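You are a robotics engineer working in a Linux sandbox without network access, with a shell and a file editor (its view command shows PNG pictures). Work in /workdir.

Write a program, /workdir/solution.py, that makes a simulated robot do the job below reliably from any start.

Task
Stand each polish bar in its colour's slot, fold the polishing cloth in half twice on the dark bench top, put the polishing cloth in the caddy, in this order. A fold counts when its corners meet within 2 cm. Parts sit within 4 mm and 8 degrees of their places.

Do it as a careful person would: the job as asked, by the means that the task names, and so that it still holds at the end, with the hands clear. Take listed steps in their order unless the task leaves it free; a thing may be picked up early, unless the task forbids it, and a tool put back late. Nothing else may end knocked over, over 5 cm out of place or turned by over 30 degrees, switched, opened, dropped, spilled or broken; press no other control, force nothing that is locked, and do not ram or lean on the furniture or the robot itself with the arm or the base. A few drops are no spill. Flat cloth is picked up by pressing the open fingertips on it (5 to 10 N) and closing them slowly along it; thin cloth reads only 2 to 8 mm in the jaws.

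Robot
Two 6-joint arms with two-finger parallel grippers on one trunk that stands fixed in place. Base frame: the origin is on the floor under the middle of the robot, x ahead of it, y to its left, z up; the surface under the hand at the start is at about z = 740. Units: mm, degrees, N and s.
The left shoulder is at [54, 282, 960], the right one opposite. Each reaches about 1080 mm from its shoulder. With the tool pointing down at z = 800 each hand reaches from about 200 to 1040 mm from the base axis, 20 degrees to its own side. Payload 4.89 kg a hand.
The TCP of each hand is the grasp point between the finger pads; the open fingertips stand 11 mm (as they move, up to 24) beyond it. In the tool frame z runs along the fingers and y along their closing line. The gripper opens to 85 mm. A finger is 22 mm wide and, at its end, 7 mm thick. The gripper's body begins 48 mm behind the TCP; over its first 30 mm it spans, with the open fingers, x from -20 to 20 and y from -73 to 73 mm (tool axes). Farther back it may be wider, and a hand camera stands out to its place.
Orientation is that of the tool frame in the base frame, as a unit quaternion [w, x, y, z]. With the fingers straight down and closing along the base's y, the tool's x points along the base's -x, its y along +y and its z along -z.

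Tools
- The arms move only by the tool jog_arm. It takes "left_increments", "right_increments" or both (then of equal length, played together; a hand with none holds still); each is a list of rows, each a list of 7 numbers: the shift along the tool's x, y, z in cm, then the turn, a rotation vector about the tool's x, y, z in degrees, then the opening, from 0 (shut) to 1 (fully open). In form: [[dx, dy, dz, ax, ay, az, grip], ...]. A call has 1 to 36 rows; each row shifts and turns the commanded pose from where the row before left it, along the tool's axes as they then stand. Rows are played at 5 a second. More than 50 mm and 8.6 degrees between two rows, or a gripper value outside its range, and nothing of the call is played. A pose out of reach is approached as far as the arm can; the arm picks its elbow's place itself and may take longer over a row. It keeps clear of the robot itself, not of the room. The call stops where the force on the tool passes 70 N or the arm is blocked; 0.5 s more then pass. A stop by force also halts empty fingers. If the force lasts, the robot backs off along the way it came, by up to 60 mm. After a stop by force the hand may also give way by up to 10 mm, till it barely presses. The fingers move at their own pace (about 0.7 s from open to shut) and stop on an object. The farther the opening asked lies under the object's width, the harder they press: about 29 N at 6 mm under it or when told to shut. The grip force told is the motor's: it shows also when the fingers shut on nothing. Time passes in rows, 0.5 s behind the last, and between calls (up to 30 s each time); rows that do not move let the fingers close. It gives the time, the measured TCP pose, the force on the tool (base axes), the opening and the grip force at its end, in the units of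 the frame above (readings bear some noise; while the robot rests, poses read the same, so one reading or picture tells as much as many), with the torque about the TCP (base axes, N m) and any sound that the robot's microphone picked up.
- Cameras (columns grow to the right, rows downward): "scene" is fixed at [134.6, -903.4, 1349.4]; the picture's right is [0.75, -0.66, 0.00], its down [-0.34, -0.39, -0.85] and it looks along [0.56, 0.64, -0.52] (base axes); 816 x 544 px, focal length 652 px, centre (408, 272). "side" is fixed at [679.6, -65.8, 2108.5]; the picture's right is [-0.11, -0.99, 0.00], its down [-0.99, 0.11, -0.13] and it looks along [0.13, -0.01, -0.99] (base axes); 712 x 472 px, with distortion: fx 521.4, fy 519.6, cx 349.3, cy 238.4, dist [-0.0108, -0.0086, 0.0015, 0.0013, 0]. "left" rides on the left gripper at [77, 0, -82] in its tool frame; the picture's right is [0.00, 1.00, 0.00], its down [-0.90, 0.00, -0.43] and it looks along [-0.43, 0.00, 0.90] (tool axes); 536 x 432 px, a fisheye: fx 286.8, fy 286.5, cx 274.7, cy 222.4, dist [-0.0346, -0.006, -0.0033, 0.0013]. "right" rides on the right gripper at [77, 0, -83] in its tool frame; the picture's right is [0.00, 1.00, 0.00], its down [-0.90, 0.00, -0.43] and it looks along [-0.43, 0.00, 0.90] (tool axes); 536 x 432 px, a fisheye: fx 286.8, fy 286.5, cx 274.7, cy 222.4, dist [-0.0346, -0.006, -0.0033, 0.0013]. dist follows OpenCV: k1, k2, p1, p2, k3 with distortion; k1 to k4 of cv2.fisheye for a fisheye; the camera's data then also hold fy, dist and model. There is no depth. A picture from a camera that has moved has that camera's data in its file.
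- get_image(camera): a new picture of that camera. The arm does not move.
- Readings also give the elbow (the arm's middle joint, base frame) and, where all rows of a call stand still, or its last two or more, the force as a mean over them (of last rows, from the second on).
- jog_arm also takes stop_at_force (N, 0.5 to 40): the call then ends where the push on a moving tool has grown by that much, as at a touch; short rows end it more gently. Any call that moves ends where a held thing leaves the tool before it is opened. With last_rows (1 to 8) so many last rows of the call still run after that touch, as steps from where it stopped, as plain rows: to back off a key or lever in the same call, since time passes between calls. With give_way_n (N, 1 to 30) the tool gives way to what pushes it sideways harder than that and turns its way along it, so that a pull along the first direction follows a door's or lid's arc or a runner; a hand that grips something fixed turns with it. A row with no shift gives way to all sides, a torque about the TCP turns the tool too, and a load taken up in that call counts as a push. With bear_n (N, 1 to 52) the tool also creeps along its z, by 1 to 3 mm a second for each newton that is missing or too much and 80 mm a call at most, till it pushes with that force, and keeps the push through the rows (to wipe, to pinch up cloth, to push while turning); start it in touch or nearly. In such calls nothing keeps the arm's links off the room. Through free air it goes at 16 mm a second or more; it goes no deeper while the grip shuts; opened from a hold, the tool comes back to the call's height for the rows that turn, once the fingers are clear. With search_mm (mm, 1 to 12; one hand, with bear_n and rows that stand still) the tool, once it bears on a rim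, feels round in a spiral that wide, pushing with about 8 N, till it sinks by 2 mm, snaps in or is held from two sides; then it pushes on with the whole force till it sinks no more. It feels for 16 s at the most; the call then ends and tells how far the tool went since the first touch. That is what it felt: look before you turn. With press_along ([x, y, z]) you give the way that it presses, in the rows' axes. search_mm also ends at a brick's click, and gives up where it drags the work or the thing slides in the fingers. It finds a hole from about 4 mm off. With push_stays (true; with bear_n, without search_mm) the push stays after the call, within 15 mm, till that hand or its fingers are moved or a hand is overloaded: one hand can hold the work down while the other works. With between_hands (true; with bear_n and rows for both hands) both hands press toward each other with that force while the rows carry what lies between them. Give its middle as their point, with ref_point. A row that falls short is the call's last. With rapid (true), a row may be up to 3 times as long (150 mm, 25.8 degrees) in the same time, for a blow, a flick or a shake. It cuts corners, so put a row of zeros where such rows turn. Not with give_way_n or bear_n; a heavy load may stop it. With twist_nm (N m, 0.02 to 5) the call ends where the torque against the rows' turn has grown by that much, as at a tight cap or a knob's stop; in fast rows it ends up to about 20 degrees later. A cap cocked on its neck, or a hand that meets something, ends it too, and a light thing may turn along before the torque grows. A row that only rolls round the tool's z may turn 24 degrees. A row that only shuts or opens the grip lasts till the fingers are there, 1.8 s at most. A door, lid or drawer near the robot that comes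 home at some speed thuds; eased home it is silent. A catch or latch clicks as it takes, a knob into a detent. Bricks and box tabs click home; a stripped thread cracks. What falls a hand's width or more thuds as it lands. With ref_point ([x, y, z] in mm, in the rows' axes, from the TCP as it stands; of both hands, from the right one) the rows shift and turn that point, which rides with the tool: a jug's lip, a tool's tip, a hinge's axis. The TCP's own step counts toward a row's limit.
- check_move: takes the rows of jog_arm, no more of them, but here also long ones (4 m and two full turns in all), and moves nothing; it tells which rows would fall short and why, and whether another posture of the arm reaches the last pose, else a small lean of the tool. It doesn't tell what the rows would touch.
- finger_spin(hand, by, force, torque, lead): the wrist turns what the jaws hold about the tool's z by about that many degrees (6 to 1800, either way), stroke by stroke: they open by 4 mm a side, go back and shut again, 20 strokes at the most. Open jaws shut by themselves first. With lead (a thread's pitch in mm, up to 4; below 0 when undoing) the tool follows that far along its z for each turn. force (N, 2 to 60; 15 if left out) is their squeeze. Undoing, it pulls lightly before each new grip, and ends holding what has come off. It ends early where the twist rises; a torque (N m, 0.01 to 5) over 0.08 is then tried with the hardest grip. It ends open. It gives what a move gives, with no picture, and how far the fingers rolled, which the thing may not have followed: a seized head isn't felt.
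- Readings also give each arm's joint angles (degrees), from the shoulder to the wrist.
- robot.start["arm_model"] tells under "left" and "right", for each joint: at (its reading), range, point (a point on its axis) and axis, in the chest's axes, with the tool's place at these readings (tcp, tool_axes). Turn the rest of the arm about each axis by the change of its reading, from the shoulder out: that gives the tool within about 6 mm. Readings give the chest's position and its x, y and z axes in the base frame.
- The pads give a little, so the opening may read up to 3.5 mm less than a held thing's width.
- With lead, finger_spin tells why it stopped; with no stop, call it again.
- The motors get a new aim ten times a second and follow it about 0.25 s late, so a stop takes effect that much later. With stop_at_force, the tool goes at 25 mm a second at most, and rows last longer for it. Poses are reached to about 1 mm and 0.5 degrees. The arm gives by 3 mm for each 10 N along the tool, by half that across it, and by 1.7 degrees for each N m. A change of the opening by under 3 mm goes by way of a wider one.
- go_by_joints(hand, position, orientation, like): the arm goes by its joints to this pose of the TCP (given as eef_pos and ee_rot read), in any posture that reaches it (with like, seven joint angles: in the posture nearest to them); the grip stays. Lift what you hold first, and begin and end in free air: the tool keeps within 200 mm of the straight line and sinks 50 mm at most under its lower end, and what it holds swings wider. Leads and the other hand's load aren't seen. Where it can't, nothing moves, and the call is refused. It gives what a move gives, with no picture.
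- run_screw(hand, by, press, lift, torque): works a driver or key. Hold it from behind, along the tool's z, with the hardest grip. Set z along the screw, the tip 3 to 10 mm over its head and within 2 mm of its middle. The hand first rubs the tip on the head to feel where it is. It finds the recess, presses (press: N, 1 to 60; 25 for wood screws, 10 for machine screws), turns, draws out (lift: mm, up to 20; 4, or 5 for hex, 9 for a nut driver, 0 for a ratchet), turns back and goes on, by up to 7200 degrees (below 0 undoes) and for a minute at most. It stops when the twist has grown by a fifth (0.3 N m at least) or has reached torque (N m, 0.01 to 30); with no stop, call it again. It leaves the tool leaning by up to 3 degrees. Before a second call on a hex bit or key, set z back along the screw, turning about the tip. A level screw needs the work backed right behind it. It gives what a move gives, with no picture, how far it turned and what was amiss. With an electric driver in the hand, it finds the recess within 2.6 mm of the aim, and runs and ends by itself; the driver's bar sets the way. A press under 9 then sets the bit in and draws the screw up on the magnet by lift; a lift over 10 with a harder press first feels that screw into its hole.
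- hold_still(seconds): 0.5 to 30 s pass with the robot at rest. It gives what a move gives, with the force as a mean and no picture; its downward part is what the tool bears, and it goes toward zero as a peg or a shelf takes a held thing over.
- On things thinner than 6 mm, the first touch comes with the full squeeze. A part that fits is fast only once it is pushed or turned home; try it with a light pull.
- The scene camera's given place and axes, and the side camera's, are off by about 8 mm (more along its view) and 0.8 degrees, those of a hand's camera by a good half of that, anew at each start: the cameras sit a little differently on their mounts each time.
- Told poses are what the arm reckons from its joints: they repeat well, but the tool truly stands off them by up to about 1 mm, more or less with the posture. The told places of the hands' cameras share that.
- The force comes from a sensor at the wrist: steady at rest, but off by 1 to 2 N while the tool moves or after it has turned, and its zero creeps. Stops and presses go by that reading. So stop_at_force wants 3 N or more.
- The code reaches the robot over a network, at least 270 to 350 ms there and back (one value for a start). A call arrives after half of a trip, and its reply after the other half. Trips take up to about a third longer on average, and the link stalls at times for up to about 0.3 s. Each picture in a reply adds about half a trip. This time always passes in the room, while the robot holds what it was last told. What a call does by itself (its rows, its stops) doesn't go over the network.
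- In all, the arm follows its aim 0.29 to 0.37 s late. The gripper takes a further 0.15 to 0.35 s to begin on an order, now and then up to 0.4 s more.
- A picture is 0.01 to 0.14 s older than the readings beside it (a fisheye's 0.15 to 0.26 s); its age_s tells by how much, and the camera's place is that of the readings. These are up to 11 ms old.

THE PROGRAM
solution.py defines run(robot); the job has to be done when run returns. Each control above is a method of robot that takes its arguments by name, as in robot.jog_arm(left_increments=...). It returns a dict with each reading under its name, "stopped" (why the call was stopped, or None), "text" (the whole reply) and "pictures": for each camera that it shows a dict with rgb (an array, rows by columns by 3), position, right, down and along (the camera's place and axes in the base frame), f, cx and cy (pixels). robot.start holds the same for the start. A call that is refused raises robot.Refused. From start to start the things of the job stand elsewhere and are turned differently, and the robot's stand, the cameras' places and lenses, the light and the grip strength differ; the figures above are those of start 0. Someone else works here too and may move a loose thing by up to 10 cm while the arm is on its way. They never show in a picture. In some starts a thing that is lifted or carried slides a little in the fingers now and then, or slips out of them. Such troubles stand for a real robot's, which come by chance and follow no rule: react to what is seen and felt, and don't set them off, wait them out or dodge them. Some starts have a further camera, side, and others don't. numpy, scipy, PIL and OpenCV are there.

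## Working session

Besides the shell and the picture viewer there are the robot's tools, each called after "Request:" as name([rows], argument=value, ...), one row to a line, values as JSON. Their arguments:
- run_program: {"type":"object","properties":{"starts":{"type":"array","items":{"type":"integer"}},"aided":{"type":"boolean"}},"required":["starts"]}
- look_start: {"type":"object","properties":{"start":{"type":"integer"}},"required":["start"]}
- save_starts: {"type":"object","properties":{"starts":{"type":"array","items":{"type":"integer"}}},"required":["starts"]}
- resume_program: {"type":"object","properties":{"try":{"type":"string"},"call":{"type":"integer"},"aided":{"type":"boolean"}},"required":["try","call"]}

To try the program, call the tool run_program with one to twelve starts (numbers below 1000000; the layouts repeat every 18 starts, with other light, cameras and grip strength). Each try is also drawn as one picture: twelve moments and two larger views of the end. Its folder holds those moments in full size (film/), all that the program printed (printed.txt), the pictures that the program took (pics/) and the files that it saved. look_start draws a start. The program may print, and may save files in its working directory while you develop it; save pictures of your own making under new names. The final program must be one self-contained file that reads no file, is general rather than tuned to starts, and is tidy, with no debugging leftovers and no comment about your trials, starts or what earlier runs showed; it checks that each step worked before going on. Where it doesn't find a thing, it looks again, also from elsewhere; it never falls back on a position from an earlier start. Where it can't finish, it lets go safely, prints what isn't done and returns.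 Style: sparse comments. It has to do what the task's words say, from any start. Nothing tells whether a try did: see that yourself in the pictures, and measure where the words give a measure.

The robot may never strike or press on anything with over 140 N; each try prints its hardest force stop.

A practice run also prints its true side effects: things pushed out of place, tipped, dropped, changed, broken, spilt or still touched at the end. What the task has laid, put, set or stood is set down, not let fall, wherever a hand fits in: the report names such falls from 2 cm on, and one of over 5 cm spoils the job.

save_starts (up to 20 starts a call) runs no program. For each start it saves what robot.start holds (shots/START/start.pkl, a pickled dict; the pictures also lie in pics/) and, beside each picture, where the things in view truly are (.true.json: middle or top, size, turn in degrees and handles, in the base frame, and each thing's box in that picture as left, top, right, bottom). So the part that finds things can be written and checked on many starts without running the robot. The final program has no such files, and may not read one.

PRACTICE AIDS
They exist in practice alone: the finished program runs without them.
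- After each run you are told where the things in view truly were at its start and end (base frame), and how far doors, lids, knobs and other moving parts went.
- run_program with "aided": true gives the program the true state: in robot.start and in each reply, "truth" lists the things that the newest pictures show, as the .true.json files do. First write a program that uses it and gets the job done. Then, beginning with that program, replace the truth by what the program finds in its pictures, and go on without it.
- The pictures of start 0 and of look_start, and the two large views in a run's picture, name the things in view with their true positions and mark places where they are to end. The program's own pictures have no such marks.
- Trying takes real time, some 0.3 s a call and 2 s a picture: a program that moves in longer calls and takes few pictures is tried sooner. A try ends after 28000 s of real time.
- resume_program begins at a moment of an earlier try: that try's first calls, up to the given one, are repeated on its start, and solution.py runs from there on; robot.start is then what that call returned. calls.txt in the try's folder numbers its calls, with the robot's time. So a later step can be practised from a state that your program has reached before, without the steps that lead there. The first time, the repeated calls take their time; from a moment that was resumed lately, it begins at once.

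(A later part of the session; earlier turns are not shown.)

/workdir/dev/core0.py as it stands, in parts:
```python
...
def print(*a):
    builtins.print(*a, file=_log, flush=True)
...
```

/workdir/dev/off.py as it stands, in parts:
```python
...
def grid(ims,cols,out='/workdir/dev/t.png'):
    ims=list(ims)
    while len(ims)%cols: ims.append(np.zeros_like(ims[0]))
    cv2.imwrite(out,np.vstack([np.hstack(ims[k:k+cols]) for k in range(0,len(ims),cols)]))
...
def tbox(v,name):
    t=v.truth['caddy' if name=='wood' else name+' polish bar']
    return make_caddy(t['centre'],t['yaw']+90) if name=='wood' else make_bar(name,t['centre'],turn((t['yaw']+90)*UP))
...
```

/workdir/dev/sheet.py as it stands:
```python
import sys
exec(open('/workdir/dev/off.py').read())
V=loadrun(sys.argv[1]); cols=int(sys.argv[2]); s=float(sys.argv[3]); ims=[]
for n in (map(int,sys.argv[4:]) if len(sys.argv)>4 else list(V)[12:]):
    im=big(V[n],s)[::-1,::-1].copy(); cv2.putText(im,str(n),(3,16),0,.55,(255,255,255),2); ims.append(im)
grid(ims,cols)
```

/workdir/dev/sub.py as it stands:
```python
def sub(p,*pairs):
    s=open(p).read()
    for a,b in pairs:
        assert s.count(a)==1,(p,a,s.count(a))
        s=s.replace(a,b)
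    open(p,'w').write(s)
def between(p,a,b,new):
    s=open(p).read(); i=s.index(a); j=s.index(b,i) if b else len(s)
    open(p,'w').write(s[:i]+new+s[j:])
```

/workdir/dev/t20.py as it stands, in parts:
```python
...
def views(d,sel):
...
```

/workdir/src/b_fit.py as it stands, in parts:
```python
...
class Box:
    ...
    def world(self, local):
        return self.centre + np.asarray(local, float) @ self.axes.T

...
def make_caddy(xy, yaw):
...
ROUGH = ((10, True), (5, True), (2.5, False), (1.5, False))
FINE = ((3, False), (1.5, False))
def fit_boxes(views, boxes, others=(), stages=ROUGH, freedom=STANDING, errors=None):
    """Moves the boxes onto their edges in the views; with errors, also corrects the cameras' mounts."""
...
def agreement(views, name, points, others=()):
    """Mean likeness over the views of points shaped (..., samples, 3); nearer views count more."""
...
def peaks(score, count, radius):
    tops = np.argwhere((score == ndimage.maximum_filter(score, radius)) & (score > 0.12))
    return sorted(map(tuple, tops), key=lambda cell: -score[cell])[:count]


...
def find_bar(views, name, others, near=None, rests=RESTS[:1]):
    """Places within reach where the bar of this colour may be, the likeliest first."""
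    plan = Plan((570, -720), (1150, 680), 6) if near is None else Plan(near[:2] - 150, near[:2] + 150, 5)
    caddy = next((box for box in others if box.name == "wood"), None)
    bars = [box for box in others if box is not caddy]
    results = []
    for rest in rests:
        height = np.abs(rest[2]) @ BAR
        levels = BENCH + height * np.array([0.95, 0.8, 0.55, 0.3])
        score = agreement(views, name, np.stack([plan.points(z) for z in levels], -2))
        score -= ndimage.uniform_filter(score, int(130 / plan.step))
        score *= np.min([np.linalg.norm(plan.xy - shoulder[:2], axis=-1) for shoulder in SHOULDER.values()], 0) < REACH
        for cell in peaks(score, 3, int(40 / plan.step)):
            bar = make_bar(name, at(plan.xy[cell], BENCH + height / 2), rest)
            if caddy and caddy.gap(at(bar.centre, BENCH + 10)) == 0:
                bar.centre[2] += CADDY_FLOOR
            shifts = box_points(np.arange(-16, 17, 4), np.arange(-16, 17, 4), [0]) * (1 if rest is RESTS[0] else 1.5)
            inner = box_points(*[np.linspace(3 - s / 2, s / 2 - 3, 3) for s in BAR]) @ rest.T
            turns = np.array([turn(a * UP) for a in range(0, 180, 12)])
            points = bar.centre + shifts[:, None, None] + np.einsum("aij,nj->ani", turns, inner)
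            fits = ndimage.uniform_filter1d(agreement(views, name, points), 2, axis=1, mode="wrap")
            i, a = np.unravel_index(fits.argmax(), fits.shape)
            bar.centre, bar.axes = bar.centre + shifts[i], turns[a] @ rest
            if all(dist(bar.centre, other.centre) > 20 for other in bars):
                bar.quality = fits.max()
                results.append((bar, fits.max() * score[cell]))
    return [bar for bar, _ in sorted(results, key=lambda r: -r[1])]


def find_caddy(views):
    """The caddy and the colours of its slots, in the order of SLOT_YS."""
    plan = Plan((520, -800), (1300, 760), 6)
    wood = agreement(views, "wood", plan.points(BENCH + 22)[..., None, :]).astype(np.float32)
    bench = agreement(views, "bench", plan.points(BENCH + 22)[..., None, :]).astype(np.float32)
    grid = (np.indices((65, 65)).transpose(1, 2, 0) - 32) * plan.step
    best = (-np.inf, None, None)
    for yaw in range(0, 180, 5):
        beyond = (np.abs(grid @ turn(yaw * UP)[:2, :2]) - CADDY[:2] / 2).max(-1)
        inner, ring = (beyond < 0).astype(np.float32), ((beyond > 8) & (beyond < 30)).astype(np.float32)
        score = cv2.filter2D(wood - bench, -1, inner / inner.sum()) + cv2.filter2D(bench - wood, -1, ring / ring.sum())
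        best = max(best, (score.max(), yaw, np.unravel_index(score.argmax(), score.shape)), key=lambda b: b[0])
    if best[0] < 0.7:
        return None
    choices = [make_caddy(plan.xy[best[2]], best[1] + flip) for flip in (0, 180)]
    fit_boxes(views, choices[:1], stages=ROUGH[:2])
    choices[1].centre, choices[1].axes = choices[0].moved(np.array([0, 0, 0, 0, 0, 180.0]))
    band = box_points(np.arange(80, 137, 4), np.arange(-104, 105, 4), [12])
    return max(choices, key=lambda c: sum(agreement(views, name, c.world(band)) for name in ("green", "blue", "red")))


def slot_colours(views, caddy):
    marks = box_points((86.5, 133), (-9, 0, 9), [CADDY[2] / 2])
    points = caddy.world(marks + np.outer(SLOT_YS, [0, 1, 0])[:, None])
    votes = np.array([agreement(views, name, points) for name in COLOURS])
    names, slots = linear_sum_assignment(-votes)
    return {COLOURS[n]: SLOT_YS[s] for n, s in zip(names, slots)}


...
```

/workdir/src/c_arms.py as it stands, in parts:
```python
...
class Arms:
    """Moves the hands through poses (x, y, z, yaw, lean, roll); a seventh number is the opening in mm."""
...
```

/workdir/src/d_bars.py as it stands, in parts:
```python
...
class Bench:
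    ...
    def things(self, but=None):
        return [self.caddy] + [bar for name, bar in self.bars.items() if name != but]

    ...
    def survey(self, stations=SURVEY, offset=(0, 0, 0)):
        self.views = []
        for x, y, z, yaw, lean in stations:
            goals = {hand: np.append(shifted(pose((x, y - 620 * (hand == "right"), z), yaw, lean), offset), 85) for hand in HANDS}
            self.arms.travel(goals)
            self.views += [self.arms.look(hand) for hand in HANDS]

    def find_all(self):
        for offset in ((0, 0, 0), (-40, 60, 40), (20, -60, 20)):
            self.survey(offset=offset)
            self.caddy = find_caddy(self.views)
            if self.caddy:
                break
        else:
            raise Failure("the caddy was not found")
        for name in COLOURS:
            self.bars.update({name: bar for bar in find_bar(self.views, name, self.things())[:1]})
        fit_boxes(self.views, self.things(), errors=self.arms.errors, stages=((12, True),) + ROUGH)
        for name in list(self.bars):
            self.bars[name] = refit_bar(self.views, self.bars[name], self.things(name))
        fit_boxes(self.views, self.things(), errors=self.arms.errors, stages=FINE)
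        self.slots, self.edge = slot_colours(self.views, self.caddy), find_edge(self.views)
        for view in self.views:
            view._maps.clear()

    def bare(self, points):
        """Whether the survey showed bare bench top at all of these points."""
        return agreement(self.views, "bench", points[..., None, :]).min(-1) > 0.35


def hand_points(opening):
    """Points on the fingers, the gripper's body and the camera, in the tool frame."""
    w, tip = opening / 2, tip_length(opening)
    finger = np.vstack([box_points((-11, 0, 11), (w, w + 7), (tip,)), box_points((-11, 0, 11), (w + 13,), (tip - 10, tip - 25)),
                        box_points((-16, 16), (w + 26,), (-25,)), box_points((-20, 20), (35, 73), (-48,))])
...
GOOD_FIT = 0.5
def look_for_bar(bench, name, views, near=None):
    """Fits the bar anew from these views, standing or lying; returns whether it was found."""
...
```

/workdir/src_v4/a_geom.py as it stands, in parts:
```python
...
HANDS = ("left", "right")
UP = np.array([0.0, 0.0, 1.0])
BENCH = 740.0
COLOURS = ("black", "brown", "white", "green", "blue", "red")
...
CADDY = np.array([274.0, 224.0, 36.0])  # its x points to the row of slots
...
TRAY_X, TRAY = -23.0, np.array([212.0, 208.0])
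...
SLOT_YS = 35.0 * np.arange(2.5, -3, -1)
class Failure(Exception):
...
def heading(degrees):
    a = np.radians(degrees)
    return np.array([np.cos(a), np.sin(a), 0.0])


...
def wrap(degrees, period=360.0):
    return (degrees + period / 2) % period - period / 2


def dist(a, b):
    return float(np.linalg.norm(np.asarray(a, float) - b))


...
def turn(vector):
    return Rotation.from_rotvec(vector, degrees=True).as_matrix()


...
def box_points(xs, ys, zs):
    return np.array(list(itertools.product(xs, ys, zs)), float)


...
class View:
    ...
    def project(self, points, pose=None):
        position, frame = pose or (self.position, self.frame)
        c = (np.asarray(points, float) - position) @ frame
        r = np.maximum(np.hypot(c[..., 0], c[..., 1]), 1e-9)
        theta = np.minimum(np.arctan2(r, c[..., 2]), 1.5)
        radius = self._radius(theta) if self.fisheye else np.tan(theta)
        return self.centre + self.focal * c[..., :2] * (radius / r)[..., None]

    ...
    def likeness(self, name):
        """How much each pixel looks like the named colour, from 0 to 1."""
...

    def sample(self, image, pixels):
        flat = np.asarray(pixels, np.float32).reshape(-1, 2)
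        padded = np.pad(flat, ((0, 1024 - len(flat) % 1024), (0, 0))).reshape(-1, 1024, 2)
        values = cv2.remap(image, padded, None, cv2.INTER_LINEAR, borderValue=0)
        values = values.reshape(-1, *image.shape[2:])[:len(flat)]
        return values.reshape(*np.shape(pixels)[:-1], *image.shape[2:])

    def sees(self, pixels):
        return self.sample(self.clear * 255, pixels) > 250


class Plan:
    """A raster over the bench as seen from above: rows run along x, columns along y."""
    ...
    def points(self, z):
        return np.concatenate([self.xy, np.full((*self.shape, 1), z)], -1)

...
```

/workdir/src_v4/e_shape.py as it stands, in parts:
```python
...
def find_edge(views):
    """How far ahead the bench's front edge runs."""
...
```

```bash
cd /workdir; cat dev/harness.py dev/m6.py dev/build.sh dev/sub.py dev/off.py dev/t20.py dev/mock.py; ls shots | head -60; ls runs | tail -30
```

```text
# ---- dev harness
import os, pickle, time, traceback
_log = open('log.txt', 'a')
START = int(''.join(ch for ch in os.getcwd().split('start')[-1].split('_')[0] if ch.isdigit()) or 0)
TRUTH = {}
LIMIT = 2400
VIEWS = []
def _fmt(x):
    if isinstance(x, Box):
        t = TRUTH.get('caddy' if x.name == 'wood' else x.name + ' polish bar')
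        s = f"{x.name}{x.centre.round(1).tolist()} yaw{x.yaw:.1f} q{x.quality:.2f}"
        if t: s += f" E{(x.centre - t['centre']).round(1).tolist()},{wrap(x.yaw - t['yaw'] - 90, 180):.1f},tilt{t.get('tilt')}"
        return s
    if isinstance(x, np.ndarray): return str(x.round(1).tolist())
    if isinstance(x, float): return f'{x:.2f}'
    return str(x)
def note(*a):
    print('   #', *map(_fmt, a), file=_log, flush=True)
class Spy:
    def __init__(s, robot):
        s.r = robot; s.start = robot.start; s.Refused = robot.Refused; s.n = 0; s.t0 = time.time(); s.take(robot.start)
    def take(s, r):
        for t in r.get('truth', []) or []:
            if 'centre' in t: TRUTH[t['name']] = t
    def jog_arm(s, **k):
        if time.time() - s.t0 > LIMIT: raise RuntimeError('dev limit')
        r = s.r.jog_arm(**k); s.n += 1; s.take(r)
        o = {a: b for a, b in k.items() if 'incr' not in a}
        for h in HANDS:
            if h + '_increments' in k:
                print(f"[{s.n}] t={r['time']:.0f}/{time.time()-s.t0:.0f} {h[0]} n={len(k[h+'_increments'])} p={r[h+'_eef_pos']} F={r[h+'_wrist_force']} w={r[h+'_gripper_width']} gf={r[h+'_gripper_force']}".replace(', ', ','), o or '', (r['stopped'] or '')[:70], file=_log, flush=True)
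        return r
    def get_image(s, **k):
        r = s.r.get_image(**k); s.n += 1; s.take(r)
        c = [(np.array(x['own_corners']).astype(int).tolist(), x['lies_open'], x['top_z']) for x in r.get('truth', []) or [] if 'cloth' in x['name']]
        print(f'[{s.n}] look', k['camera'], str(c).replace(', ', ','), file=_log, flush=True)
        s.shot = r
        return r
    def __getattr__(s, k): return getattr(s.r, k)
_look = Arms.look
def _spy_look(self, hand):
    v = _look(self, hand)
    with open('views.pkl', 'ab') as f:
        pickle.dump(dict(n=self.robot.n, hand=hand, picture=self.robot.shot['pictures'][hand], tcp=v.tcp, axes=v.axes, width=v.width, error=self.errors[hand].copy(), truth=self.robot.shot.get('truth')), f)
    return v
Arms.look = _spy_look
def run(robot):
    try:
        main(Spy(robot))
    except Exception:
        note(traceback.format_exc()); print(traceback.format_exc()[-300:])
SHAPES = [0]
def draw_shape(cloth, shape, views):
    c = TRUTH.get('polishing cloth'); plan = shape.plan; pts = plan.points(BENCH + 1)
    im = np.zeros((*plan.shape, 3), np.uint8); best = np.full(plan.shape, np.inf)
    for v in views:
        px = v.project(pts); sl = np.linalg.norm(plan.xy - v.position[:2], axis=-1) / (v.position[2] - BENCH)
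        m = v.sees(px) & (sl < best); im[m] = v.sample(v.rgb, px[m])[..., ::-1]; best[m] = sl[m]
    H, W = im.shape[:2]; F = lambda xy: tuple((np.array([W - 1, H - 1]) - np.round(plan.cell(xy))).astype(int).tolist())
    if shape.found: cv2.polylines(im, [np.round(plan.cell(shape.outline)).astype(np.int32)], True, (0, 0, 255), 1)
    im = im[::-1, ::-1].copy()
    if shape.found:
        for p, f in zip(*shape.front()):
            cv2.circle(im, F(p), 3, (255, 0, 255), -1); cv2.putText(im, f'{f:.0f}', F(p + (-25, 10)), 0, .5, (255, 255, 255), 1)
    if c:
        for k, q in enumerate(c['own_corners']):
            cv2.circle(im, F(q), 5, (0, 255, 0), 1); cv2.putText(im, f'{k}:{q[2]-740:.0f}', F(np.array(q[:2]) + (12 + 16 * k * (c['lies_open'] < .55), 20)), 0, .45, (0, 110, 0), 1)
    x = F(shape.centre)[0] if shape.found else W / 2
    im = cv2.getRectSubPix(im, (330, 330), (float(x), H - 165.5))
    n = cloth.arms.robot.n
    cv2.putText(im, f"s{START} [{n}] A{shape.area / 1000:.0f} {''.join(h[0] for h in cloth.holders)}", (3, 14), 0, .5, (255, 255, 255), 1)
def do_bars(robot):
    arms = Arms(robot); bench = Bench(arms)
    bench.find_all(); note('EDGE', bench.edge)
    save_state(bench)
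    place_bars(bench)
    note('BARS DONE', robot.n)
    save_state(bench)
    return arms, bench
def save_state(bench):
    pickle.dump(dict(errors=bench.arms.errors, edge=bench.edge, caddy=(bench.caddy.centre, bench.caddy.yaw), slots=bench.slots), open('state.pkl', 'wb'))
def resume(robot, d):
    arms = Arms(robot); bench = Bench(arms)
    S = pickle.load(open('/workdir/runs/' + d + '/state.pkl', 'rb'))
    arms.errors.update(S['errors']); bench.caddy = make_caddy(*S['caddy']); bench.slots = S['slots']; bench.edge = S.get('edge', 595.0)
    bench.bars = {n: make_bar(n, bench.slot(n), bench.caddy.axes) for n in COLOURS}
    return arms, bench
def TC(): return np.array(TRUTH['polishing cloth']['own_corners'], float) if 'polishing cloth' in TRUTH else np.zeros((4, 3))
def held(arms, hand, k):
    arms.look(hand)
    note('corner', k, 'in tool', (TC()[k] - arms.pose[hand][:3]) @ arms.axes(hand), 'w', arms.width(hand))
def dbg(arms, hands):
    for h in hands:
        arms.look(h); L = (TC() - arms.pose[h][:3]) @ arms.axes(h); k = np.linalg.norm(L - (0, 0, 20), axis=1).argsort()
        note('INTOOL', h, k[0], L[k[0]], k[1], L[k[1]], 'w', arms.width(h))
def true_k(tip, tol=9):
    e = np.linalg.norm(TC()[:, :2] - tip.point, axis=1)
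    return int(e.argmin()) if e.min() < tol else None
def gaps():
    C = TC(); return ' '.join(f'{i}{j}:{dist(C[i], C[j]):.0f}' for i, j in itertools.combinations(range(4), 2))
def main(robot):
    arms, bench = do_bars(robot)
    Cloth(bench).pack()
    arms.travel({hand: np.append(pose((600, 330 * SIDE[hand], 1030)), 85) for hand in HANDS})
#!/bin/sh
cd /workdir; cat src/[a-z]_*.py dev/harness.py "$@" > solution.py; python3 -c "import ast;ast.parse(open('solution.py').read())"
def sub(p,*pairs):
    s=open(p).read()
    for a,b in pairs:
        assert s.count(a)==1,(p,a,s.count(a))
        s=s.replace(a,b)
    open(p,'w').write(s)
def between(p,a,b,new):
    s=open(p).read(); i=s.index(a); j=s.index(b,i) if b else len(s)
    open(p,'w').write(s[:i]+new+s[j:])
import pickle,glob,sys,time,os
src=''.join(open(f).read() for f in sorted(glob.glob('/workdir/src/[a-z]_*.py')))
exec(compile(src,'src','exec'))
def mkview(h,r,width=85):
    p=r['pictures'][h] if 'pictures' in r else r
    F=np.column_stack([p['right'],p['down'],p['along']])
    M=np.array([[0,-.9031,-.4293],[1,0,0],[0,-.4293,.9031]])
    R=F@M.T
    return View(h,p,np.array(p['position'])-R@[77,0,-82.6],R,width,np.zeros(6))
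def load(d):
    D=pickle.load(open(d+'/data.pkl','rb'))
    return [mkview(h,r) for h,r in D],{x['name']:x for h,r in D for x in r['truth'] if 'centre' in x}
def drawbox(im,v,c,R,size,col,s):
    P=box_points(*[(-a/2,a/2) for a in size])
    for i,j in itertools.combinations(range(8),2):
        if (P[i]!=P[j]).sum()==1:
            t=np.linspace(0,1,12)[:,None]
            uv=v.project(c+(P[i]*t+P[j]*(1-t))@R.T)
            cv2.polylines(im,[np.round(((uv+.5)*s-.5)*8).astype(np.int32)],False,col,1,cv2.LINE_AA,3)
def big(v,s): return cv2.resize(v.rgb[:,:,::-1],None,fx=s,fy=s,interpolation=cv2.INTER_CUBIC)
def grid(ims,cols,out='/workdir/dev/t.png'):
    ims=list(ims)
    while len(ims)%cols: ims.append(np.zeros_like(ims[0]))
    cv2.imwrite(out,np.vstack([np.hstack(ims[k:k+cols]) for k in range(0,len(ims),cols)]))
def note(*a): pass
def loadrun(d):
    out={}
    with open(d+'/views.pkl','rb') as f:
        while True:
            try: r=pickle.load(f)
            except EOFError: break
            v=View(r['hand'],r['picture'],r['tcp'],r['axes'],r['width'],r['error']); v.error=r['error']
            v.truth={x['name']:x for x in r['truth'] or [] if 'centre' in x}; out[r['n']]=v
    return out
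def tbox(v,name):
    t=v.truth['caddy' if name=='wood' else name+' polish bar']
    return make_caddy(t['centre'],t['yaw']+90) if name=='wood' else make_bar(name,t['centre'],turn((t['yaw']+90)*UP))
def dots(im,v,box,s,col):
    for p in v.project(box.world(np.array(box.edges)[:,0])):
        if abs(p).max()<3000: cv2.circle(im,tuple(np.round((p+.5)*s-.5).astype(int).tolist()),1,col,-1)
exec(open('/workdir/dev/off.py').read())
def views(d,sel):
    out=[]
    with open(d+'/views.pkl','rb') as f:
        while True:
            try: r=pickle.load(f)
            except EOFError: break
            if r['n'] in sel:
                v=View(r['hand'],r['picture'],r['tcp'],r['axes'],r['width'],r['error']); v.truth={x['name']:x for x in r['truth'] or [] if 'centre' in x}; v.error=r['error']; out.append(v)
    return out
if __name__=='__main__':
  for d in sys.argv[1:]:
    V=views(d,range(19)); S=pickle.load(open(d+'/state.pkl','rb'))
    for v in V: v.correct(S['errors'][v.hand])
    T={k:x for v in V for k,x in v.truth.items()}; V[0].truth=T
    caddy=tbox(V[0],'wood'); bars={c:tbox(V[0],c) for c in COLOURS}
    out=[]
    for c in COLOURS:
        others=[caddy]+[b for k,b in bars.items() if k!=c]; true=0; false=(0,None)
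        for k,rests in enumerate((RESTS[:1],RESTS[1:])):
            for bar in find_bar(V,c,others,None,rests)[:3]:
                f=refit_bar(V,bar,others,(0,90)); s=f.quality*bar.quality
                if dist(f.centre,bars[c].centre)<5: true=max(true,s)
                elif s>false[0] and f.quality>0.6: false=(s,f.centre.round().astype(int).tolist(),round(f.quality,2))
        out.append(f'{c}:{true:.2f}'+(f'/F{false[0]:.2f}{false[1:]}' if false[0] else ''))
    print(d,*out,flush=True)
exec(open('/workdir/dev/off.py').read())
def note(*a): print('  #', *[np.round(x,1).tolist() if isinstance(x,(np.ndarray,float)) else x for x in a])
def dbg(*a): pass
def draw_shape(*a): pass
def gaps(): return ''
def TC(): return ''
START=int(sys.argv[4])
class Fake:
    n=0
    def __init__(s):
        s.P={h:(np.array([600,300*SIDE[h],1000.]),tool()) for h in HANDS}; s.w=dict.fromkeys(HANDS,85.); s.start=s.reply(); s.poly=None; s.script=[]
    def reply(s):
        r={'stopped':None}
        for h in HANDS:
            q=Rotation.from_matrix(s.P[h][1]).as_quat(); r[h+'_ee_rot']=[q[3],*q[:3]]; r[h+'_eef_pos']=s.P[h][0].tolist(); r[h+'_gripper_width']=max(s.w[h],1.5); r[h+'_wrist_force']=[0,0,0]
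        return r
    def jog_arm(s,**k):
        s.n+=1
        for h in HANDS:
            rows=k.get(h+'_increments',[]); low=1e9; m=1e9
            if k.get('stop_at_force')==4: rows=rows[:2]
            for row in rows:
                assert np.linalg.norm(row[:3])<=5 and np.linalg.norm(row[3:6])<=8.6,row
                p,R=s.P[h]; s.P[h]=(p+R@row[:3]*10,R@turn(row[3:6])); s.w[h]=85*row[6]
                q=pose(s.P[h][0],*angles_of(s.P[h][1])); m=min(m,reach_margin(h,q))
            if rows: print(s.n,h[0],len(rows),q.round().astype(int).tolist(),round(s.w[h]),'margin',round(m),'!!!!!'*bool(m<0))
        return s.reply()
    def get_image(s,camera):
        p,R=s.P[camera]; F=R@np.array([[0,-.9031,-.4293],[1,0,0],[0,-.4293,.9031]])
        pic=dict(rgb=np.full((432,536,3),130,np.uint8),f=286.8,fy=286.5,cx=274.7,cy=222.4,model='fisheye',dist=[-0.0346,-0.006,-0.0033,0.0013],position=p+R@[77,0,-82],right=F[:,0],down=F[:,1],along=F[:,2])
        v=View(camera,pic,p,R,85,np.zeros(6)); t=np.linspace(0,1,30)[:,None]; Q=np.array(s.script[0],float)
        pts=np.vstack([a+t*(b-a) for a,b in zip(Q,np.roll(Q,-1,0))]); px=v.project(np.c_[pts,np.full(len(pts),741)])
        cv2.fillPoly(pic['rgb'],[np.round(px*8).astype(np.int32)],(250,220,70),cv2.LINE_AA,3)
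        return {'pictures':{camera:pic}}
E_=float(sys.argv[1]); cy=float(sys.argv[2]); cyaw=float(sys.argv[3])
r=Fake(); arms=Arms(r); bench=Bench(arms); bench.edge=E_; bench.caddy=make_caddy((E_+249-59*(cyaw>90),cy),cyaw); bench.slots=dict(zip(COLOURS,SLOT_YS))
bench.bars={n:make_bar(n,bench.slot(n),bench.caddy.axes) for n in COLOURS}
def locate_caddy(*a): pass
OV=17
c=Cloth(bench); c.near=np.array([850.,280]); m=c.middle
def rect(x,y,d,w): return [(E_+x,y-w/2),(E_+x+d,y-w/2),(E_+x+d,y+w/2),(E_+x,y+w/2)]
def kite(x,y): return [(E_+x,y),(E_+x+120,y-70),(E_+x+200,y),(E_+x+120,y+70)]
r.script=[kite(210,280),kite(-22,280),kite(70,m(300)-50),kite(-22,m(300)-50),rect(10,m(300),298,328),rect(10,m(300),298,328),rect(-16,m(300),298,328),rect(20,m(300),150,328),rect(20,m(300),146,328),rect(0,m(180),328,146),rect(-20,m(180),328,146),rect(20,m(110),160,146),rect(20,m(110),160,146),rect(20,m(110),160,146),rect(-20,m(110),160,146),rect(-20,m(110),160,146),rect(-20,m(110),160,146)]
def draw_shape(cl,shape,views): print('   SHAPE',len(r.script),shape.area,*[x.round(1).tolist() for x in shape.front()]); r.script.pop(0)
t=time.process_time(); c.pack(); print(time.process_time()-t)
0
1
10
1001
1002
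1003
11
12
13
14
15
16
17
18
19
2
20
26
3
36
37
4
44
5
5004
5005
5006
54
6
7
70007
70008
70009
8
9
900010
900011
900012
013_start10
013_start11
013_start12
013_start16
013_start2
013_start3
013_start4
013_start5
013_start6
013_start7
014_start12
015_start12
016_start12
017_start12
018_start0
018_start1
018_start2
018_start3
018_start4
018_start5
018_start6
018_start7
019_start10
019_start11
019_start12
019_start13
019_start14
019_start7
019_start8
019_start9
```

```bash
cd /workdir; cat > dev/t21.py <<'E'
exec(open('/workdir/dev/t20.py').read().split("if __name__")[0])
for d in sys.argv[1:]:
    V=views(d,range(19))
    print(d)
    for v in V:
        log=np.log(v.colour+4)
        px=v.project(Plan((660,-560),(1020,560),8).points(BENCH))
        seen=v.sample(log,px)[v.sees(px)]
        k=(np.ptp(seen,axis=1)<0.25)&(seen.mean(1)>4)
        print(v.hand,len(seen),k.sum(),np.median(seen,0).round(2),np.median(seen[k],0).round(2) if k.sum() else None)
E
python3 dev/t21.py runs/019_start13 runs/019_start14; head -40 runs/019_start13/log.txt | cut -c1-200; python3 dev/sheet.py runs/019_start13 4 0.8 2 3 5 6 8 9 11 12 14 15 17 18
```

```text
runs/019_start13
left 4114 3487 [4.95 4.95 4.96] [4.96 4.96 4.98]
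right 5250 3630 [5.32 5.25 5.23] [5.3  5.26 5.28]
left 5528 3809 [5.07 5.04 4.99] [5.06 5.06 5.09]
right 3778 2268 [5.26 5.19 5.12] [5.24 5.19 5.22]
left 2318 1923 [4.95 4.94 4.89] [4.93 4.94 4.96]
right 2161 881 [5.2  5.09 4.84] [5.19 5.14 5.15]
left 2279 1843 [4.98 4.97 4.89] [4.96 4.96 4.98]
right 2289 1282 [5.14 5.02 4.85] [5.13 5.08 5.1 ]
left 3571 2700 [4.93 4.91 4.89] [4.92 4.93 4.94]
right 3259 1896 [5.32 5.24 5.18] [5.31 5.26 5.29]
left 3375 2716 [5.04 5.03 5.03] [5.04 5.05 5.07]
right 2993 1891 [5.32 5.24 5.19] [5.3  5.26 5.28]
runs/019_start14
left 4102 3401 [5.05 5.01 5.03] [5.05 5.01 5.05]
right 5273 3542 [5.21 5.18 5.1 ] [5.19 5.2  5.24]
left 5467 3685 [5.12 5.03 5.01] [5.07 5.03 5.06]
right 3832 2734 [5.25 5.24 5.18] [5.21 5.23 5.27]
left 2310 1816 [5.2  5.12 5.04] [5.14 5.1  5.13]
right 2172 979 [4.92 4.79 4.72] [4.69 4.69 4.74]
left 2273 1816 [5.13 5.05 4.98] [5.08 5.03 5.07]
right 2313 1110 [4.99 4.85 4.74] [4.89 4.89 4.94]
left 3559 2670 [5.11 5.04 5.03] [5.09 5.05 5.08]
right 3283 1960 [5.15 5.11 5.03] [5.14 5.15 5.2 ]
left 3374 2473 [5.18 5.11 5.07] [5.18 5.14 5.17]
right 3023 1789 [5.27 5.23 5.08] [5.24 5.25 5.3 ]
[1] t=3/3 l n=11 p=[719.5,471.2,1049.6] F=[0.0,1.2,0.1] w=85.3 gf=0.0  
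[1] t=3/3 r n=11 p=[719.8,-149.1,1050.0] F=[0.5,-0.4,-0.4] w=85.3 gf=0.1  
[2] look left [([[859,382,751],[917,319,741],[893,149,757],[1050,365,741]],0.31,796.0)]
[3] look right [([[859,382,751],[917,319,741],[893,149,757],[1050,365,741]],0.31,796.0)]
[4] t=7/10 l n=10 p=[720.6,167.9,1049.9] F=[0.0,0.6,-0.1] w=85.3 gf=0.0  
[4] t=7/10 r n=10 p=[719.4,-451.4,1049.8] F=[0.6,-0.2,-0.8] w=85.3 gf=0.1  
[5] look left [([[859,382,751],[917,319,741],[893,149,757],[1050,365,741]],0.31,796.0)]
[6] look right [([[859,382,751],[917,319,741],[893,149,757],[1050,365,741]],0.31,796.0)]
[7] t=12/18 l n=12 p=[799.2,231.0,929.6] F=[1.4,2.9,0.5] w=85.3 gf=0.1  
[7] t=12/18 r n=12 p=[800.4,-389.4,929.4] F=[-0.9,-0.9,-1.1] w=85.3 gf=0.1  
[8] look left [([[859,382,751],[917,319,741],[893,149,757],[1050,365,741]],0.31,796.0)]
[9] look right [([[859,382,751],[917,319,741],[893,149,757],[1050,365,741]],0.31,796.0)]
[10] t=18/27 l n=21 p=[800.3,329.6,930.2] F=[-1.0,-2.5,-0.7] w=85.3 gf=0.0  
[10] t=18/27 r n=21 p=[799.3,-290.3,929.8] F=[1.9,0.5,0.6] w=85.3 gf=0.2  
[11] look left [([[859,382,751],[917,319,741],[893,149,757],[1050,365,741]],0.31,796.0)]
[12] look right [([[859,382,751],[917,319,741],[893,149,757],[1050,365,741]],0.31,796.0)]
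[13] t=24/38 l n=16 p=[759.5,300.2,900.0] F=[-0.7,-0.5,0.6] w=85.3 gf=0.2  
[13] t=24/38 r n=16 p=[760.0,-320.3,899.9] F=[0.2,0.0,-0.1] w=85.3 gf=0.1  
[14] look left [([[859,382,751],[917,319,741],[893,149,757],[1050,365,741]],0.31,796.0)]
[15] look right [([[859,382,751],[917,319,741],[893,149,757],[1050,365,741]],0.31,796.0)]
[16] t=28/46 l n=8 p=[740.7,300.1,999.1] F=[0.1,1.0,-0.5] w=85.3 gf=0.0  
[16] t=28/46 r n=8 p=[740.5,-320.6,999.6] F=[0.0,0.7,-1.0] w=85.3 gf=0.0  
[17] look left [([[859,382,751],[917,319,741],[893,149,757],[1050,365,741]],0.31,796.0)]
[18] look right [([[859,382,751],[917,319,741],[893,149,757],[1050,365,741]],0.31,796.0)]
   # EDGE 595.00
   # ===== black
[19] t=39/79 r n=7 p=[654.7,-347.7,883.3] F=[0.7,0.2,-0.2] w=69.9 gf=0.0  
[20] look right [([[859,382,751],[917,319,741],[893,149,757],[1050,365,741]],0.31,796.0)]
   # refit black[654.3, -347.3, 777.5] yaw17.4 q0.97 E[0.3, -0.3, 0.5],0.4,tilt0 black[654.2, -347.6, 777.5] yaw17.7 q0.99 E[0.2, -0.6, 0.5],0.7,tilt0
[21] t=41/84 r n=3 p=[653.7,-347.0,849.5] F=[0.2,-0.6,-0.2] w=42.1 gf=0.1  
[22] t=43/86 r n=6 p=[655.1,-346.9,822.9] F=[-0.6,0.9,-0.5] w=42.1 gf=0.0 {'stop_at_force': 8} 
[23] t=45/88 r n=1 p=[655.0,-346.9,823.0] F=[0.2,1.0,-0.1] w=25.9 gf=24.1  
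[24] t=47/92 r n=4 p=[654.1,-348.0,883.0] F=[0.8,-0.1,-1.4] w=25.9 gf=24.0  
[25] t=51/98 r n=17 p=[732.8,-505.2,911.2] F=[2.5,1.9,-1.1] w=25.9 gf=24.0  
[26] look right [([[859,382,751],[917,319,741],[893,149,757],[1050,365,741]],0.31,796.0)]
   # hold black[733.2, -506.0, 866.1] yaw-89.4 q0.98 E[0.2, -2.0, 0.1],-0.4,tilt1 [-0.8, 0.4, -0.5]
   # hold black[733.3, -505.5, 866.9] yaw-89.4 q0.96 E[0.3, -1.5, 0.9],-0.4,tilt1 [-0.2, 0.5, -1.2]
   # caddy wood[826.2, -395.6, 758.0] yaw-89.9 q0.68 E[-17.8, 24.4, 0.0],-89.9,tilt0 wood[819.3, -395.3, 758.0] yaw-89.7 q0.31 E[-24.7, 24.7, 0.0],-89.7,tilt0
[27] t=56/109 r n=14 p=[769.6,-394.9,959.9] F=[1.2,1.0,-1.6] w=25.9 gf=24.7  
[28] look right [([[859,382,751],[917,319,741],[893,149,757],[1050,365,741]],0.31,796.0)]
```

View /workdir/dev/t.png

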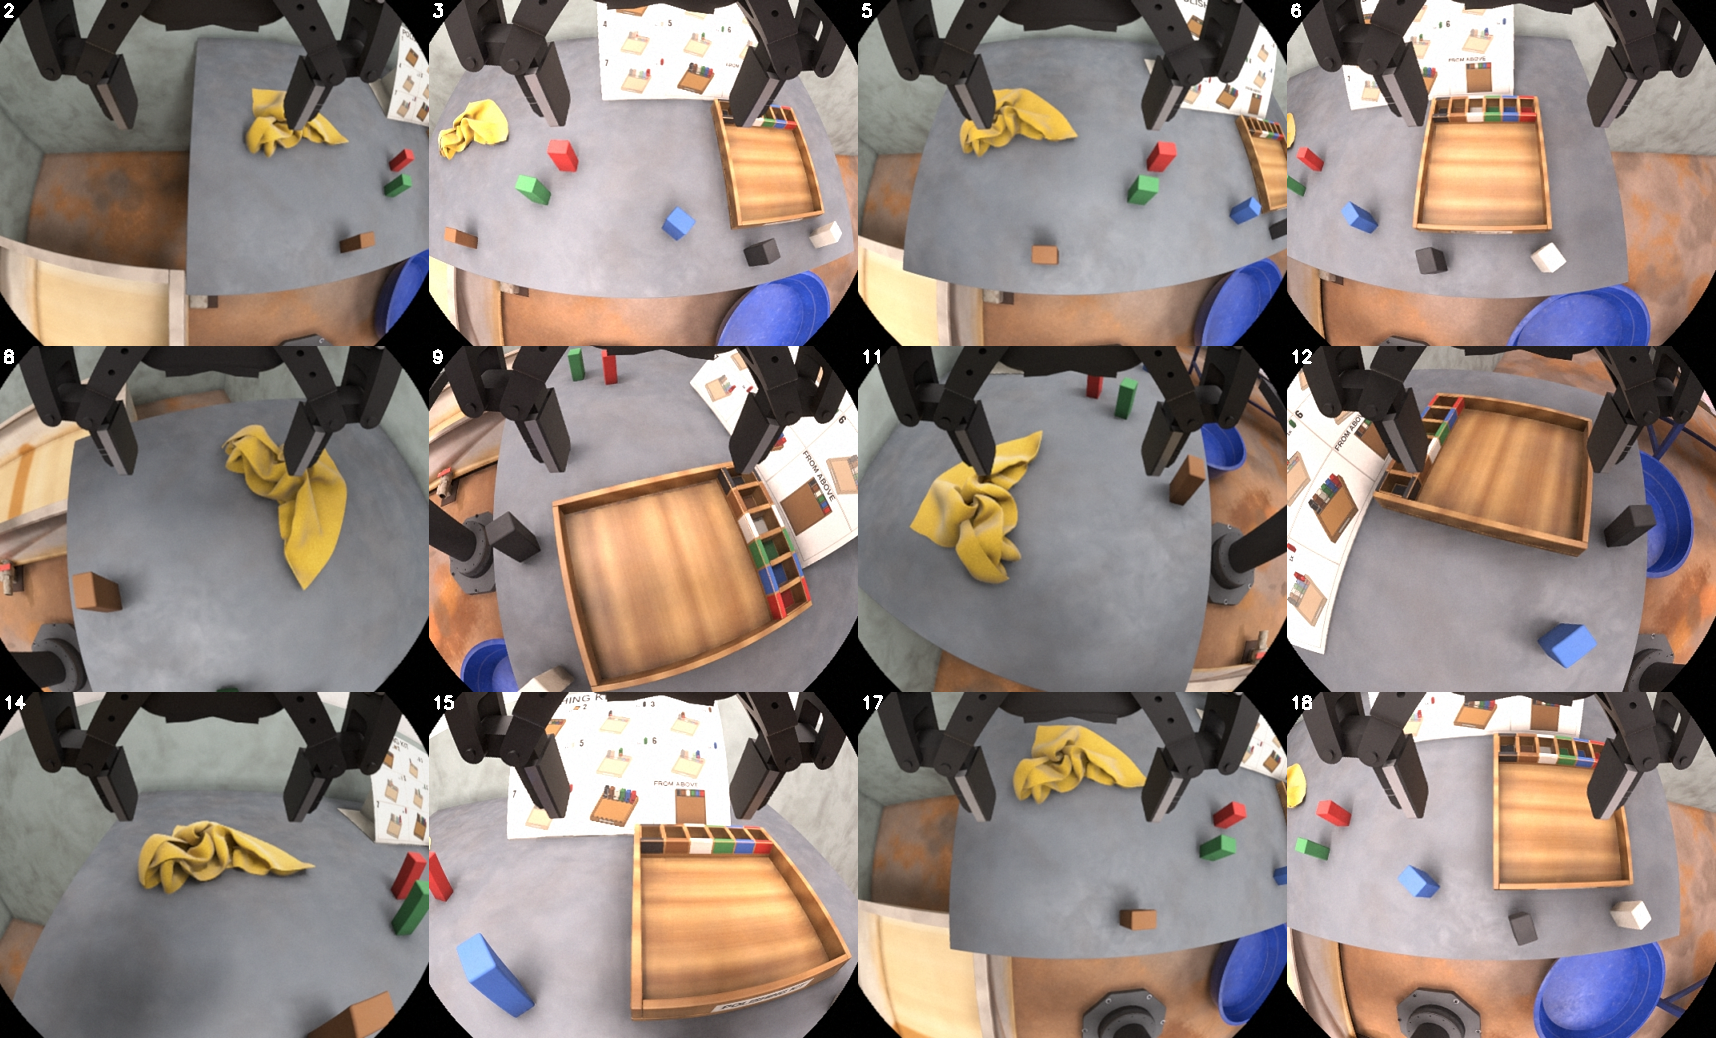

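```bash
cd /workdir; cat > dev/t22.py <<'E'
exec(open('/workdir/dev/t20.py').read().split("if __name__")[0])
V=[v for v in views(sys.argv[1],range(19)) if v.hand=='right']
ims=[]
for v in [V[i] for i in (0,1,2,5)]:
    ims.append(v.rgb[...,::-1])
    for n in ('wood','white'):
        ims.append(cv2.cvtColor((255*v.likeness(n)).astype(np.uint8),cv2.COLOR_GRAY2BGR))
    t=v.truth.get('white polish bar')
    if t:
        b=tbox(v,'white'); P=b.world(box_points((-10,0,10),(-6,6),(37,)))
        px=v.project(P); print(v.sample(v.rgb,px).mean(0).round(),v.sample(v.tones,px).mean(0).round(2))
    c=tbox(v,'wood'); P=c.world(box_points((-80,-20,40),(-60,0,60),(-10,)));px=v.project(P); print(v.sample(v.tones,px).round(2).tolist())
grid([cv2.resize(i,None,fx=.7,fy=.7) for i in ims],3)
E
python3 dev/t22.py runs/019_start13
```

```text
[246. 231. 219.] [ 0.02 -0.08  0.18]
[[0.27000001072883606, -0.4000000059604645, -0.07000000029802322], [0.18000000715255737, -0.4099999964237213, -0.009999999776482582], [0.1899999976158142, -0.3799999952316284, -0.0], [0.14000000059604645, -0.4099999964237213, 0.019999999552965164], [0.12999999523162842, -0.3700000047683716, 0.03999999910593033], [0.10000000149011612, -0.38999998569488525, 0.05000000074505806], [0.3100000023841858, -0.44999998807907104, -0.10999999940395355], [0.30000001192092896, -0.46000000834465027, -0.10000000149011612], [0.28999999165534973, -0.36000001430511475, -0.14000000059604645]]
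[239. 230. 223.] [-0.   -0.06  0.22]
[[0.23999999463558197, -0.33000001311302185, 0.03999999910593033], [0.12999999523162842, -0.3199999928474426, 0.11999999731779099], [0.11999999731779099, -0.3199999928474426, 0.12999999523162842], [0.12999999523162842, -0.3499999940395355, 0.10999999940395355], [0.09000000357627869, -0.33000001311302185, 0.15000000596046448], [0.05999999865889549, -0.3499999940395355, 0.1599999964237213], [0.30000001192092896, -0.4099999964237213, -0.05999999865889549], [0.27000001072883606, -0.4099999964237213, -0.0], [0.27000001072883606, -0.3499999940395355, -0.0]]
[109. 106. 112.] [-0.01  0.03 -0.05]
[[0.23999999463558197, -0.3499999940395355, -0.05000000074505806], [0.2199999988079071, -0.30000001192092896, 0.12999999523162842], [0.12999999523162842, -0.2800000011920929, 0.1899999976158142], [0.25, -0.38999998569488525, 0.0], [0.23999999463558197, -0.3400000035762787, 0.05999999865889549], [0.14000000059604645, -0.3400000035762787, 0.1599999964237213], [0.28999999165534973, -0.4099999964237213, -0.18000000715255737], [0.2800000011920929, -0.3700000047683716, -0.009999999776482582], [0.25999999046325684, -0.3499999940395355, 0.019999999552965164]]
[229. 212. 201.] [ 0.03 -0.08  0.1 ]
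[[0.27000001072883606, -0.38999998569488525, -0.14000000059604645], [0.25999999046325684, -0.4099999964237213, -0.05999999865889549], [0.20999999344348907, -0.36000001430511475, -0.0], [0.1899999976158142, -0.4099999964237213, -0.009999999776482582], [0.18000000715255737, -0.3799999952316284, 0.009999999776482582], [0.09000000357627869, -0.3700000047683716, 0.07000000029802322], [0.3100000023841858, -0.4300000071525574, -0.15000000596046448], [0.30000001192092896, -0.4300000071525574, -0.14000000059604645], [0.2800000011920929, -0.36000001430511475, -0.09000000357627869]]
```

View /workdir/dev/t.png

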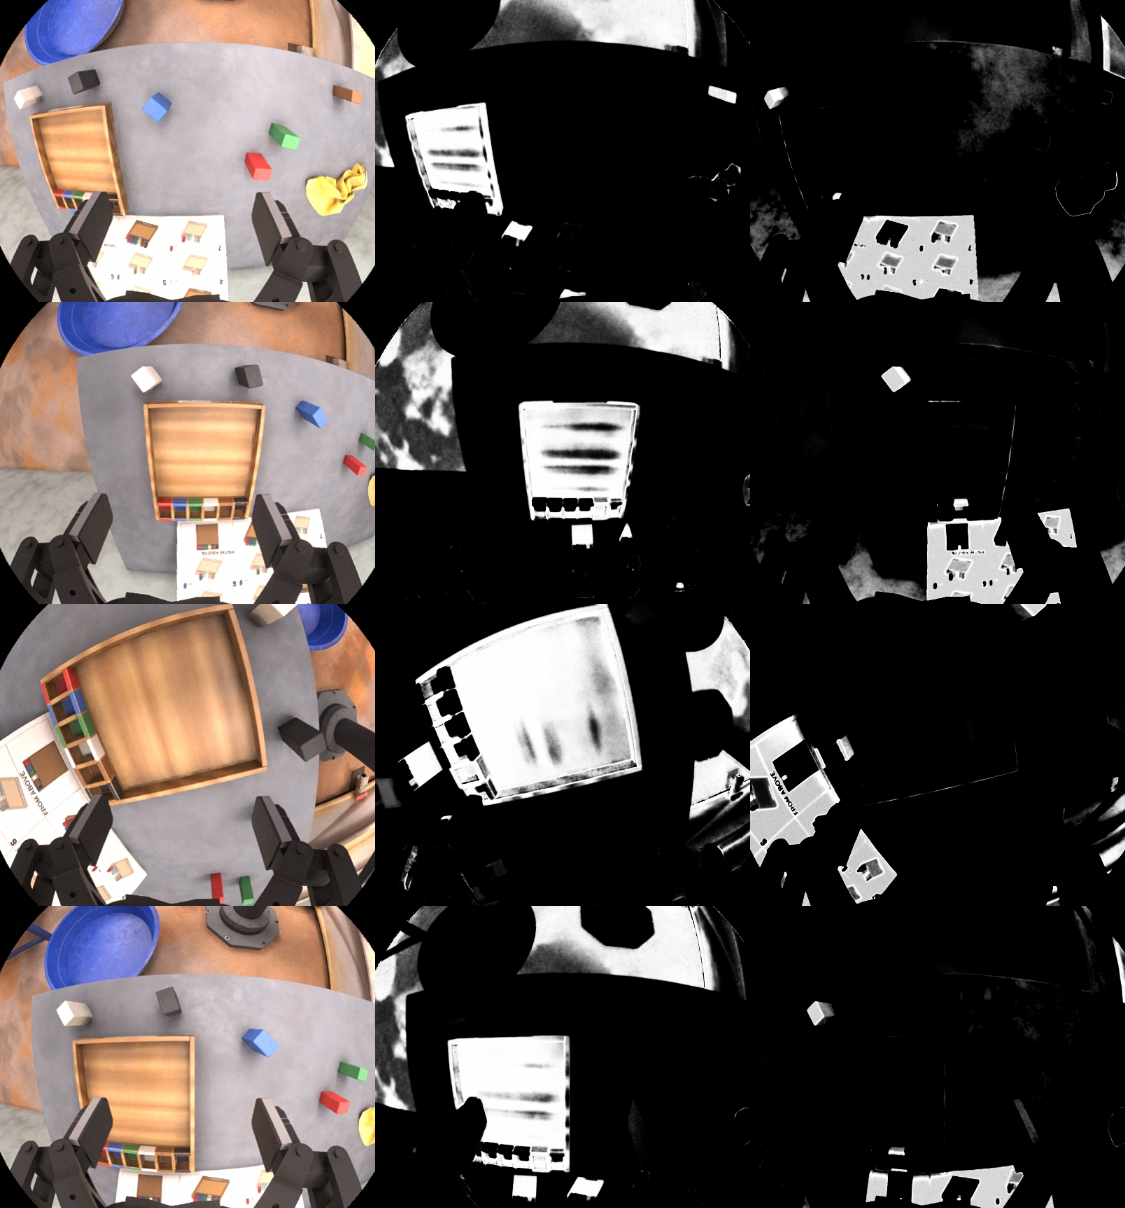

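```bash
cd /workdir; cat > /tmp/e.py <<'E'
import sys; sys.path.insert(0,'dev')
from sub import *
between('src/b_fit.py','def find_caddy(views):','def slot_colours','''def find_caddy(views):
    """Finds the square wooden tray, then on which of its sides the slots are."""
    plan = Plan((520, -800), (1300, 760), 6)
    wood, bench = (agreement(views, name, plan.points(BENCH + 22)[..., None, :]) for name in ("wood", "bench"))
    grid = (np.indices((65, 65)).transpose(1, 2, 0) - 32) * plan.step
    matches = []
    for yaw in range(0, 90, 5):
        beyond = np.abs(grid @ turn(yaw * UP)[:2, :2]).max(-1) - CADDY[1] / 2
        inner, ring = beyond < 0, (beyond > 8) & (beyond < 30)
        score = cv2.filter2D(wood - bench, -1, inner / inner.sum() - ring / ring.sum())
        matches.append((score.max(), yaw, *plan.xy.reshape(-1, 2)[score.argmax()]))
    score, yaw, *xy = max(matches)
    if score < 0.6:
        return None
    band = box_points(np.arange(80, 137, 4), np.arange(-104, 105, 4), [12])
    choices = [make_caddy(xy - TRAY_X * heading(a)[:2], a) for a in wrap(yaw + np.arange(0, 360, 90))]
    for choice in choices:
        fit_boxes(views, [choice], stages=((12, True),) + ROUGH[:3])
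    note('caddy choices', score, *choices)
    return max(choices, key=lambda c: c.quality + sum(agreement(views, name, c.world(band)) for name in ("green", "blue", "red")))


''')
sub('src/b_fit.py',('peaks(score, 3, int','peaks(score, 5, int'))
between('src/d_bars.py','    def find_all(self):','    def bare(','''    def find_all(self):
        for offset in ((0, 0, 0), (-40, 60, 40), (20, -60, 20)):
            self.survey(offset=offset)
            if self.make_out():
                return
        raise Failure("the caddy was not found")

    def make_out(self):
        """Fits the caddy, the bars and the cameras' mounts to the survey; returns whether the caddy fits."""
        views, self.bars = self.views, {}
        self.caddy = find_caddy(views)
        if self.caddy is None:
            return False
        for name in COLOURS:
            self.bars.update({name: bar for bar in find_bar(views, name, self.things())[:1]})
        fit_boxes(views, self.things(), errors=self.arms.errors, stages=((12, True),) + ROUGH)
        for name in COLOURS:
            if name not in self.bars or self.bars[name].quality < 0.8:
                self.bars.pop(name, None)
                look_for_bar(self, name, views)
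        fit_boxes(views, self.things(), errors=self.arms.errors, stages=FINE)
        self.slots, self.edge = slot_colours(views, self.caddy), find_edge(views)
        for view in views:
            view.forget()
        return self.caddy.quality > GOOD_FIT

''')
sub('src/a_geom.py',('''    def sample(self, image, pixels):''','''    def forget(self):
        self._maps.clear()

    def sample(self, image, pixels):'''))
E
python3 /tmp/e.py
cat > dev/m7.py <<'E'
def main(robot):
    arms = Arms(robot); bench = Bench(arms); bench.survey()
E
sh dev/build.sh dev/m7.py
cat > dev/t23.py <<'E'
exec(open('/workdir/dev/t20.py').read().split("if __name__")[0])
class A: pass
for d in sys.argv[1:]:
    V=views(d,range(19)); T={k:x for v in V for k,x in v.truth.items()}; V[0].truth=T
    a=A(); a.errors={h:np.zeros(6) for h in HANDS}; b=Bench(a); b.views=V; L=[]
    def note(*x):
        if x[0]=='caddy choices': L.append(f"s{x[1]:.2f} "+' '.join(f'{c.quality:.2f}' for c in x[2:]))
        if x[0]=='found': L.append(f'found {x[1] and x[1].name} {x[2]:.2f}')
    t=time.process_time(); ok=b.make_out(); t=time.process_time()-t
    c=tbox(V[0],'wood'); out=[f'caddy {dist(c.centre,b.caddy.centre):.1f} {wrap(c.yaw-b.caddy.yaw,180):.1f} q{b.caddy.quality:.2f}']
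    for n in COLOURS:
        if n in b.bars:
            tb=tbox(V[0],n); e=dist(tb.centre,b.bars[n].centre); y=wrap(tb.yaw-b.bars[n].yaw,180)
            out.append(f"{n[:3]} {e:.1f}/{b.bars[n].quality:.2f}"+'!!!'*bool(e>3 or abs(y)>4))
        else: out.append(n+' MISSING')
    print(d[5:],ok,f'{t:.0f}s',b.edge,'ORDER!!!'*(list(b.slots.values())!=list(SLOT_YS)),*out,'|',*L,flush=True)
E
python3 dev/t23.py runs/019_start13 runs/019_start8 runs/019_start14
```

```text
019_start13 True 13s 595.0  caddy 0.9 0.0 q0.81 bla 0.8/0.98 bro 1.5/0.97 whi 1.8/0.89 gre 1.0/0.97 blu 1.0/0.98 red 1.0/0.98 | s1.35 0.54 0.25 0.49 0.27 found white 0.47
019_start8 True 7s 595.0  caddy 0.3 0.4 q0.88 bla 1.0/1.00 bro 0.5/0.97 whi 0.7/0.98 gre 1.0/0.98 blu 0.5/0.95 red 0.9/0.98 | s1.28 0.48 0.39 0.69 0.45
019_start14 True 15s 594.5  caddy 0.9 -0.0 q0.84 bla 1.1/0.99 bro 1.2/0.98 whi 0.9/0.94 gre 0.6/0.98 blu 0.9/0.96 red 0.7/1.00 | s1.45 0.59 0.44 0.39 0.34 found brown 0.56
```

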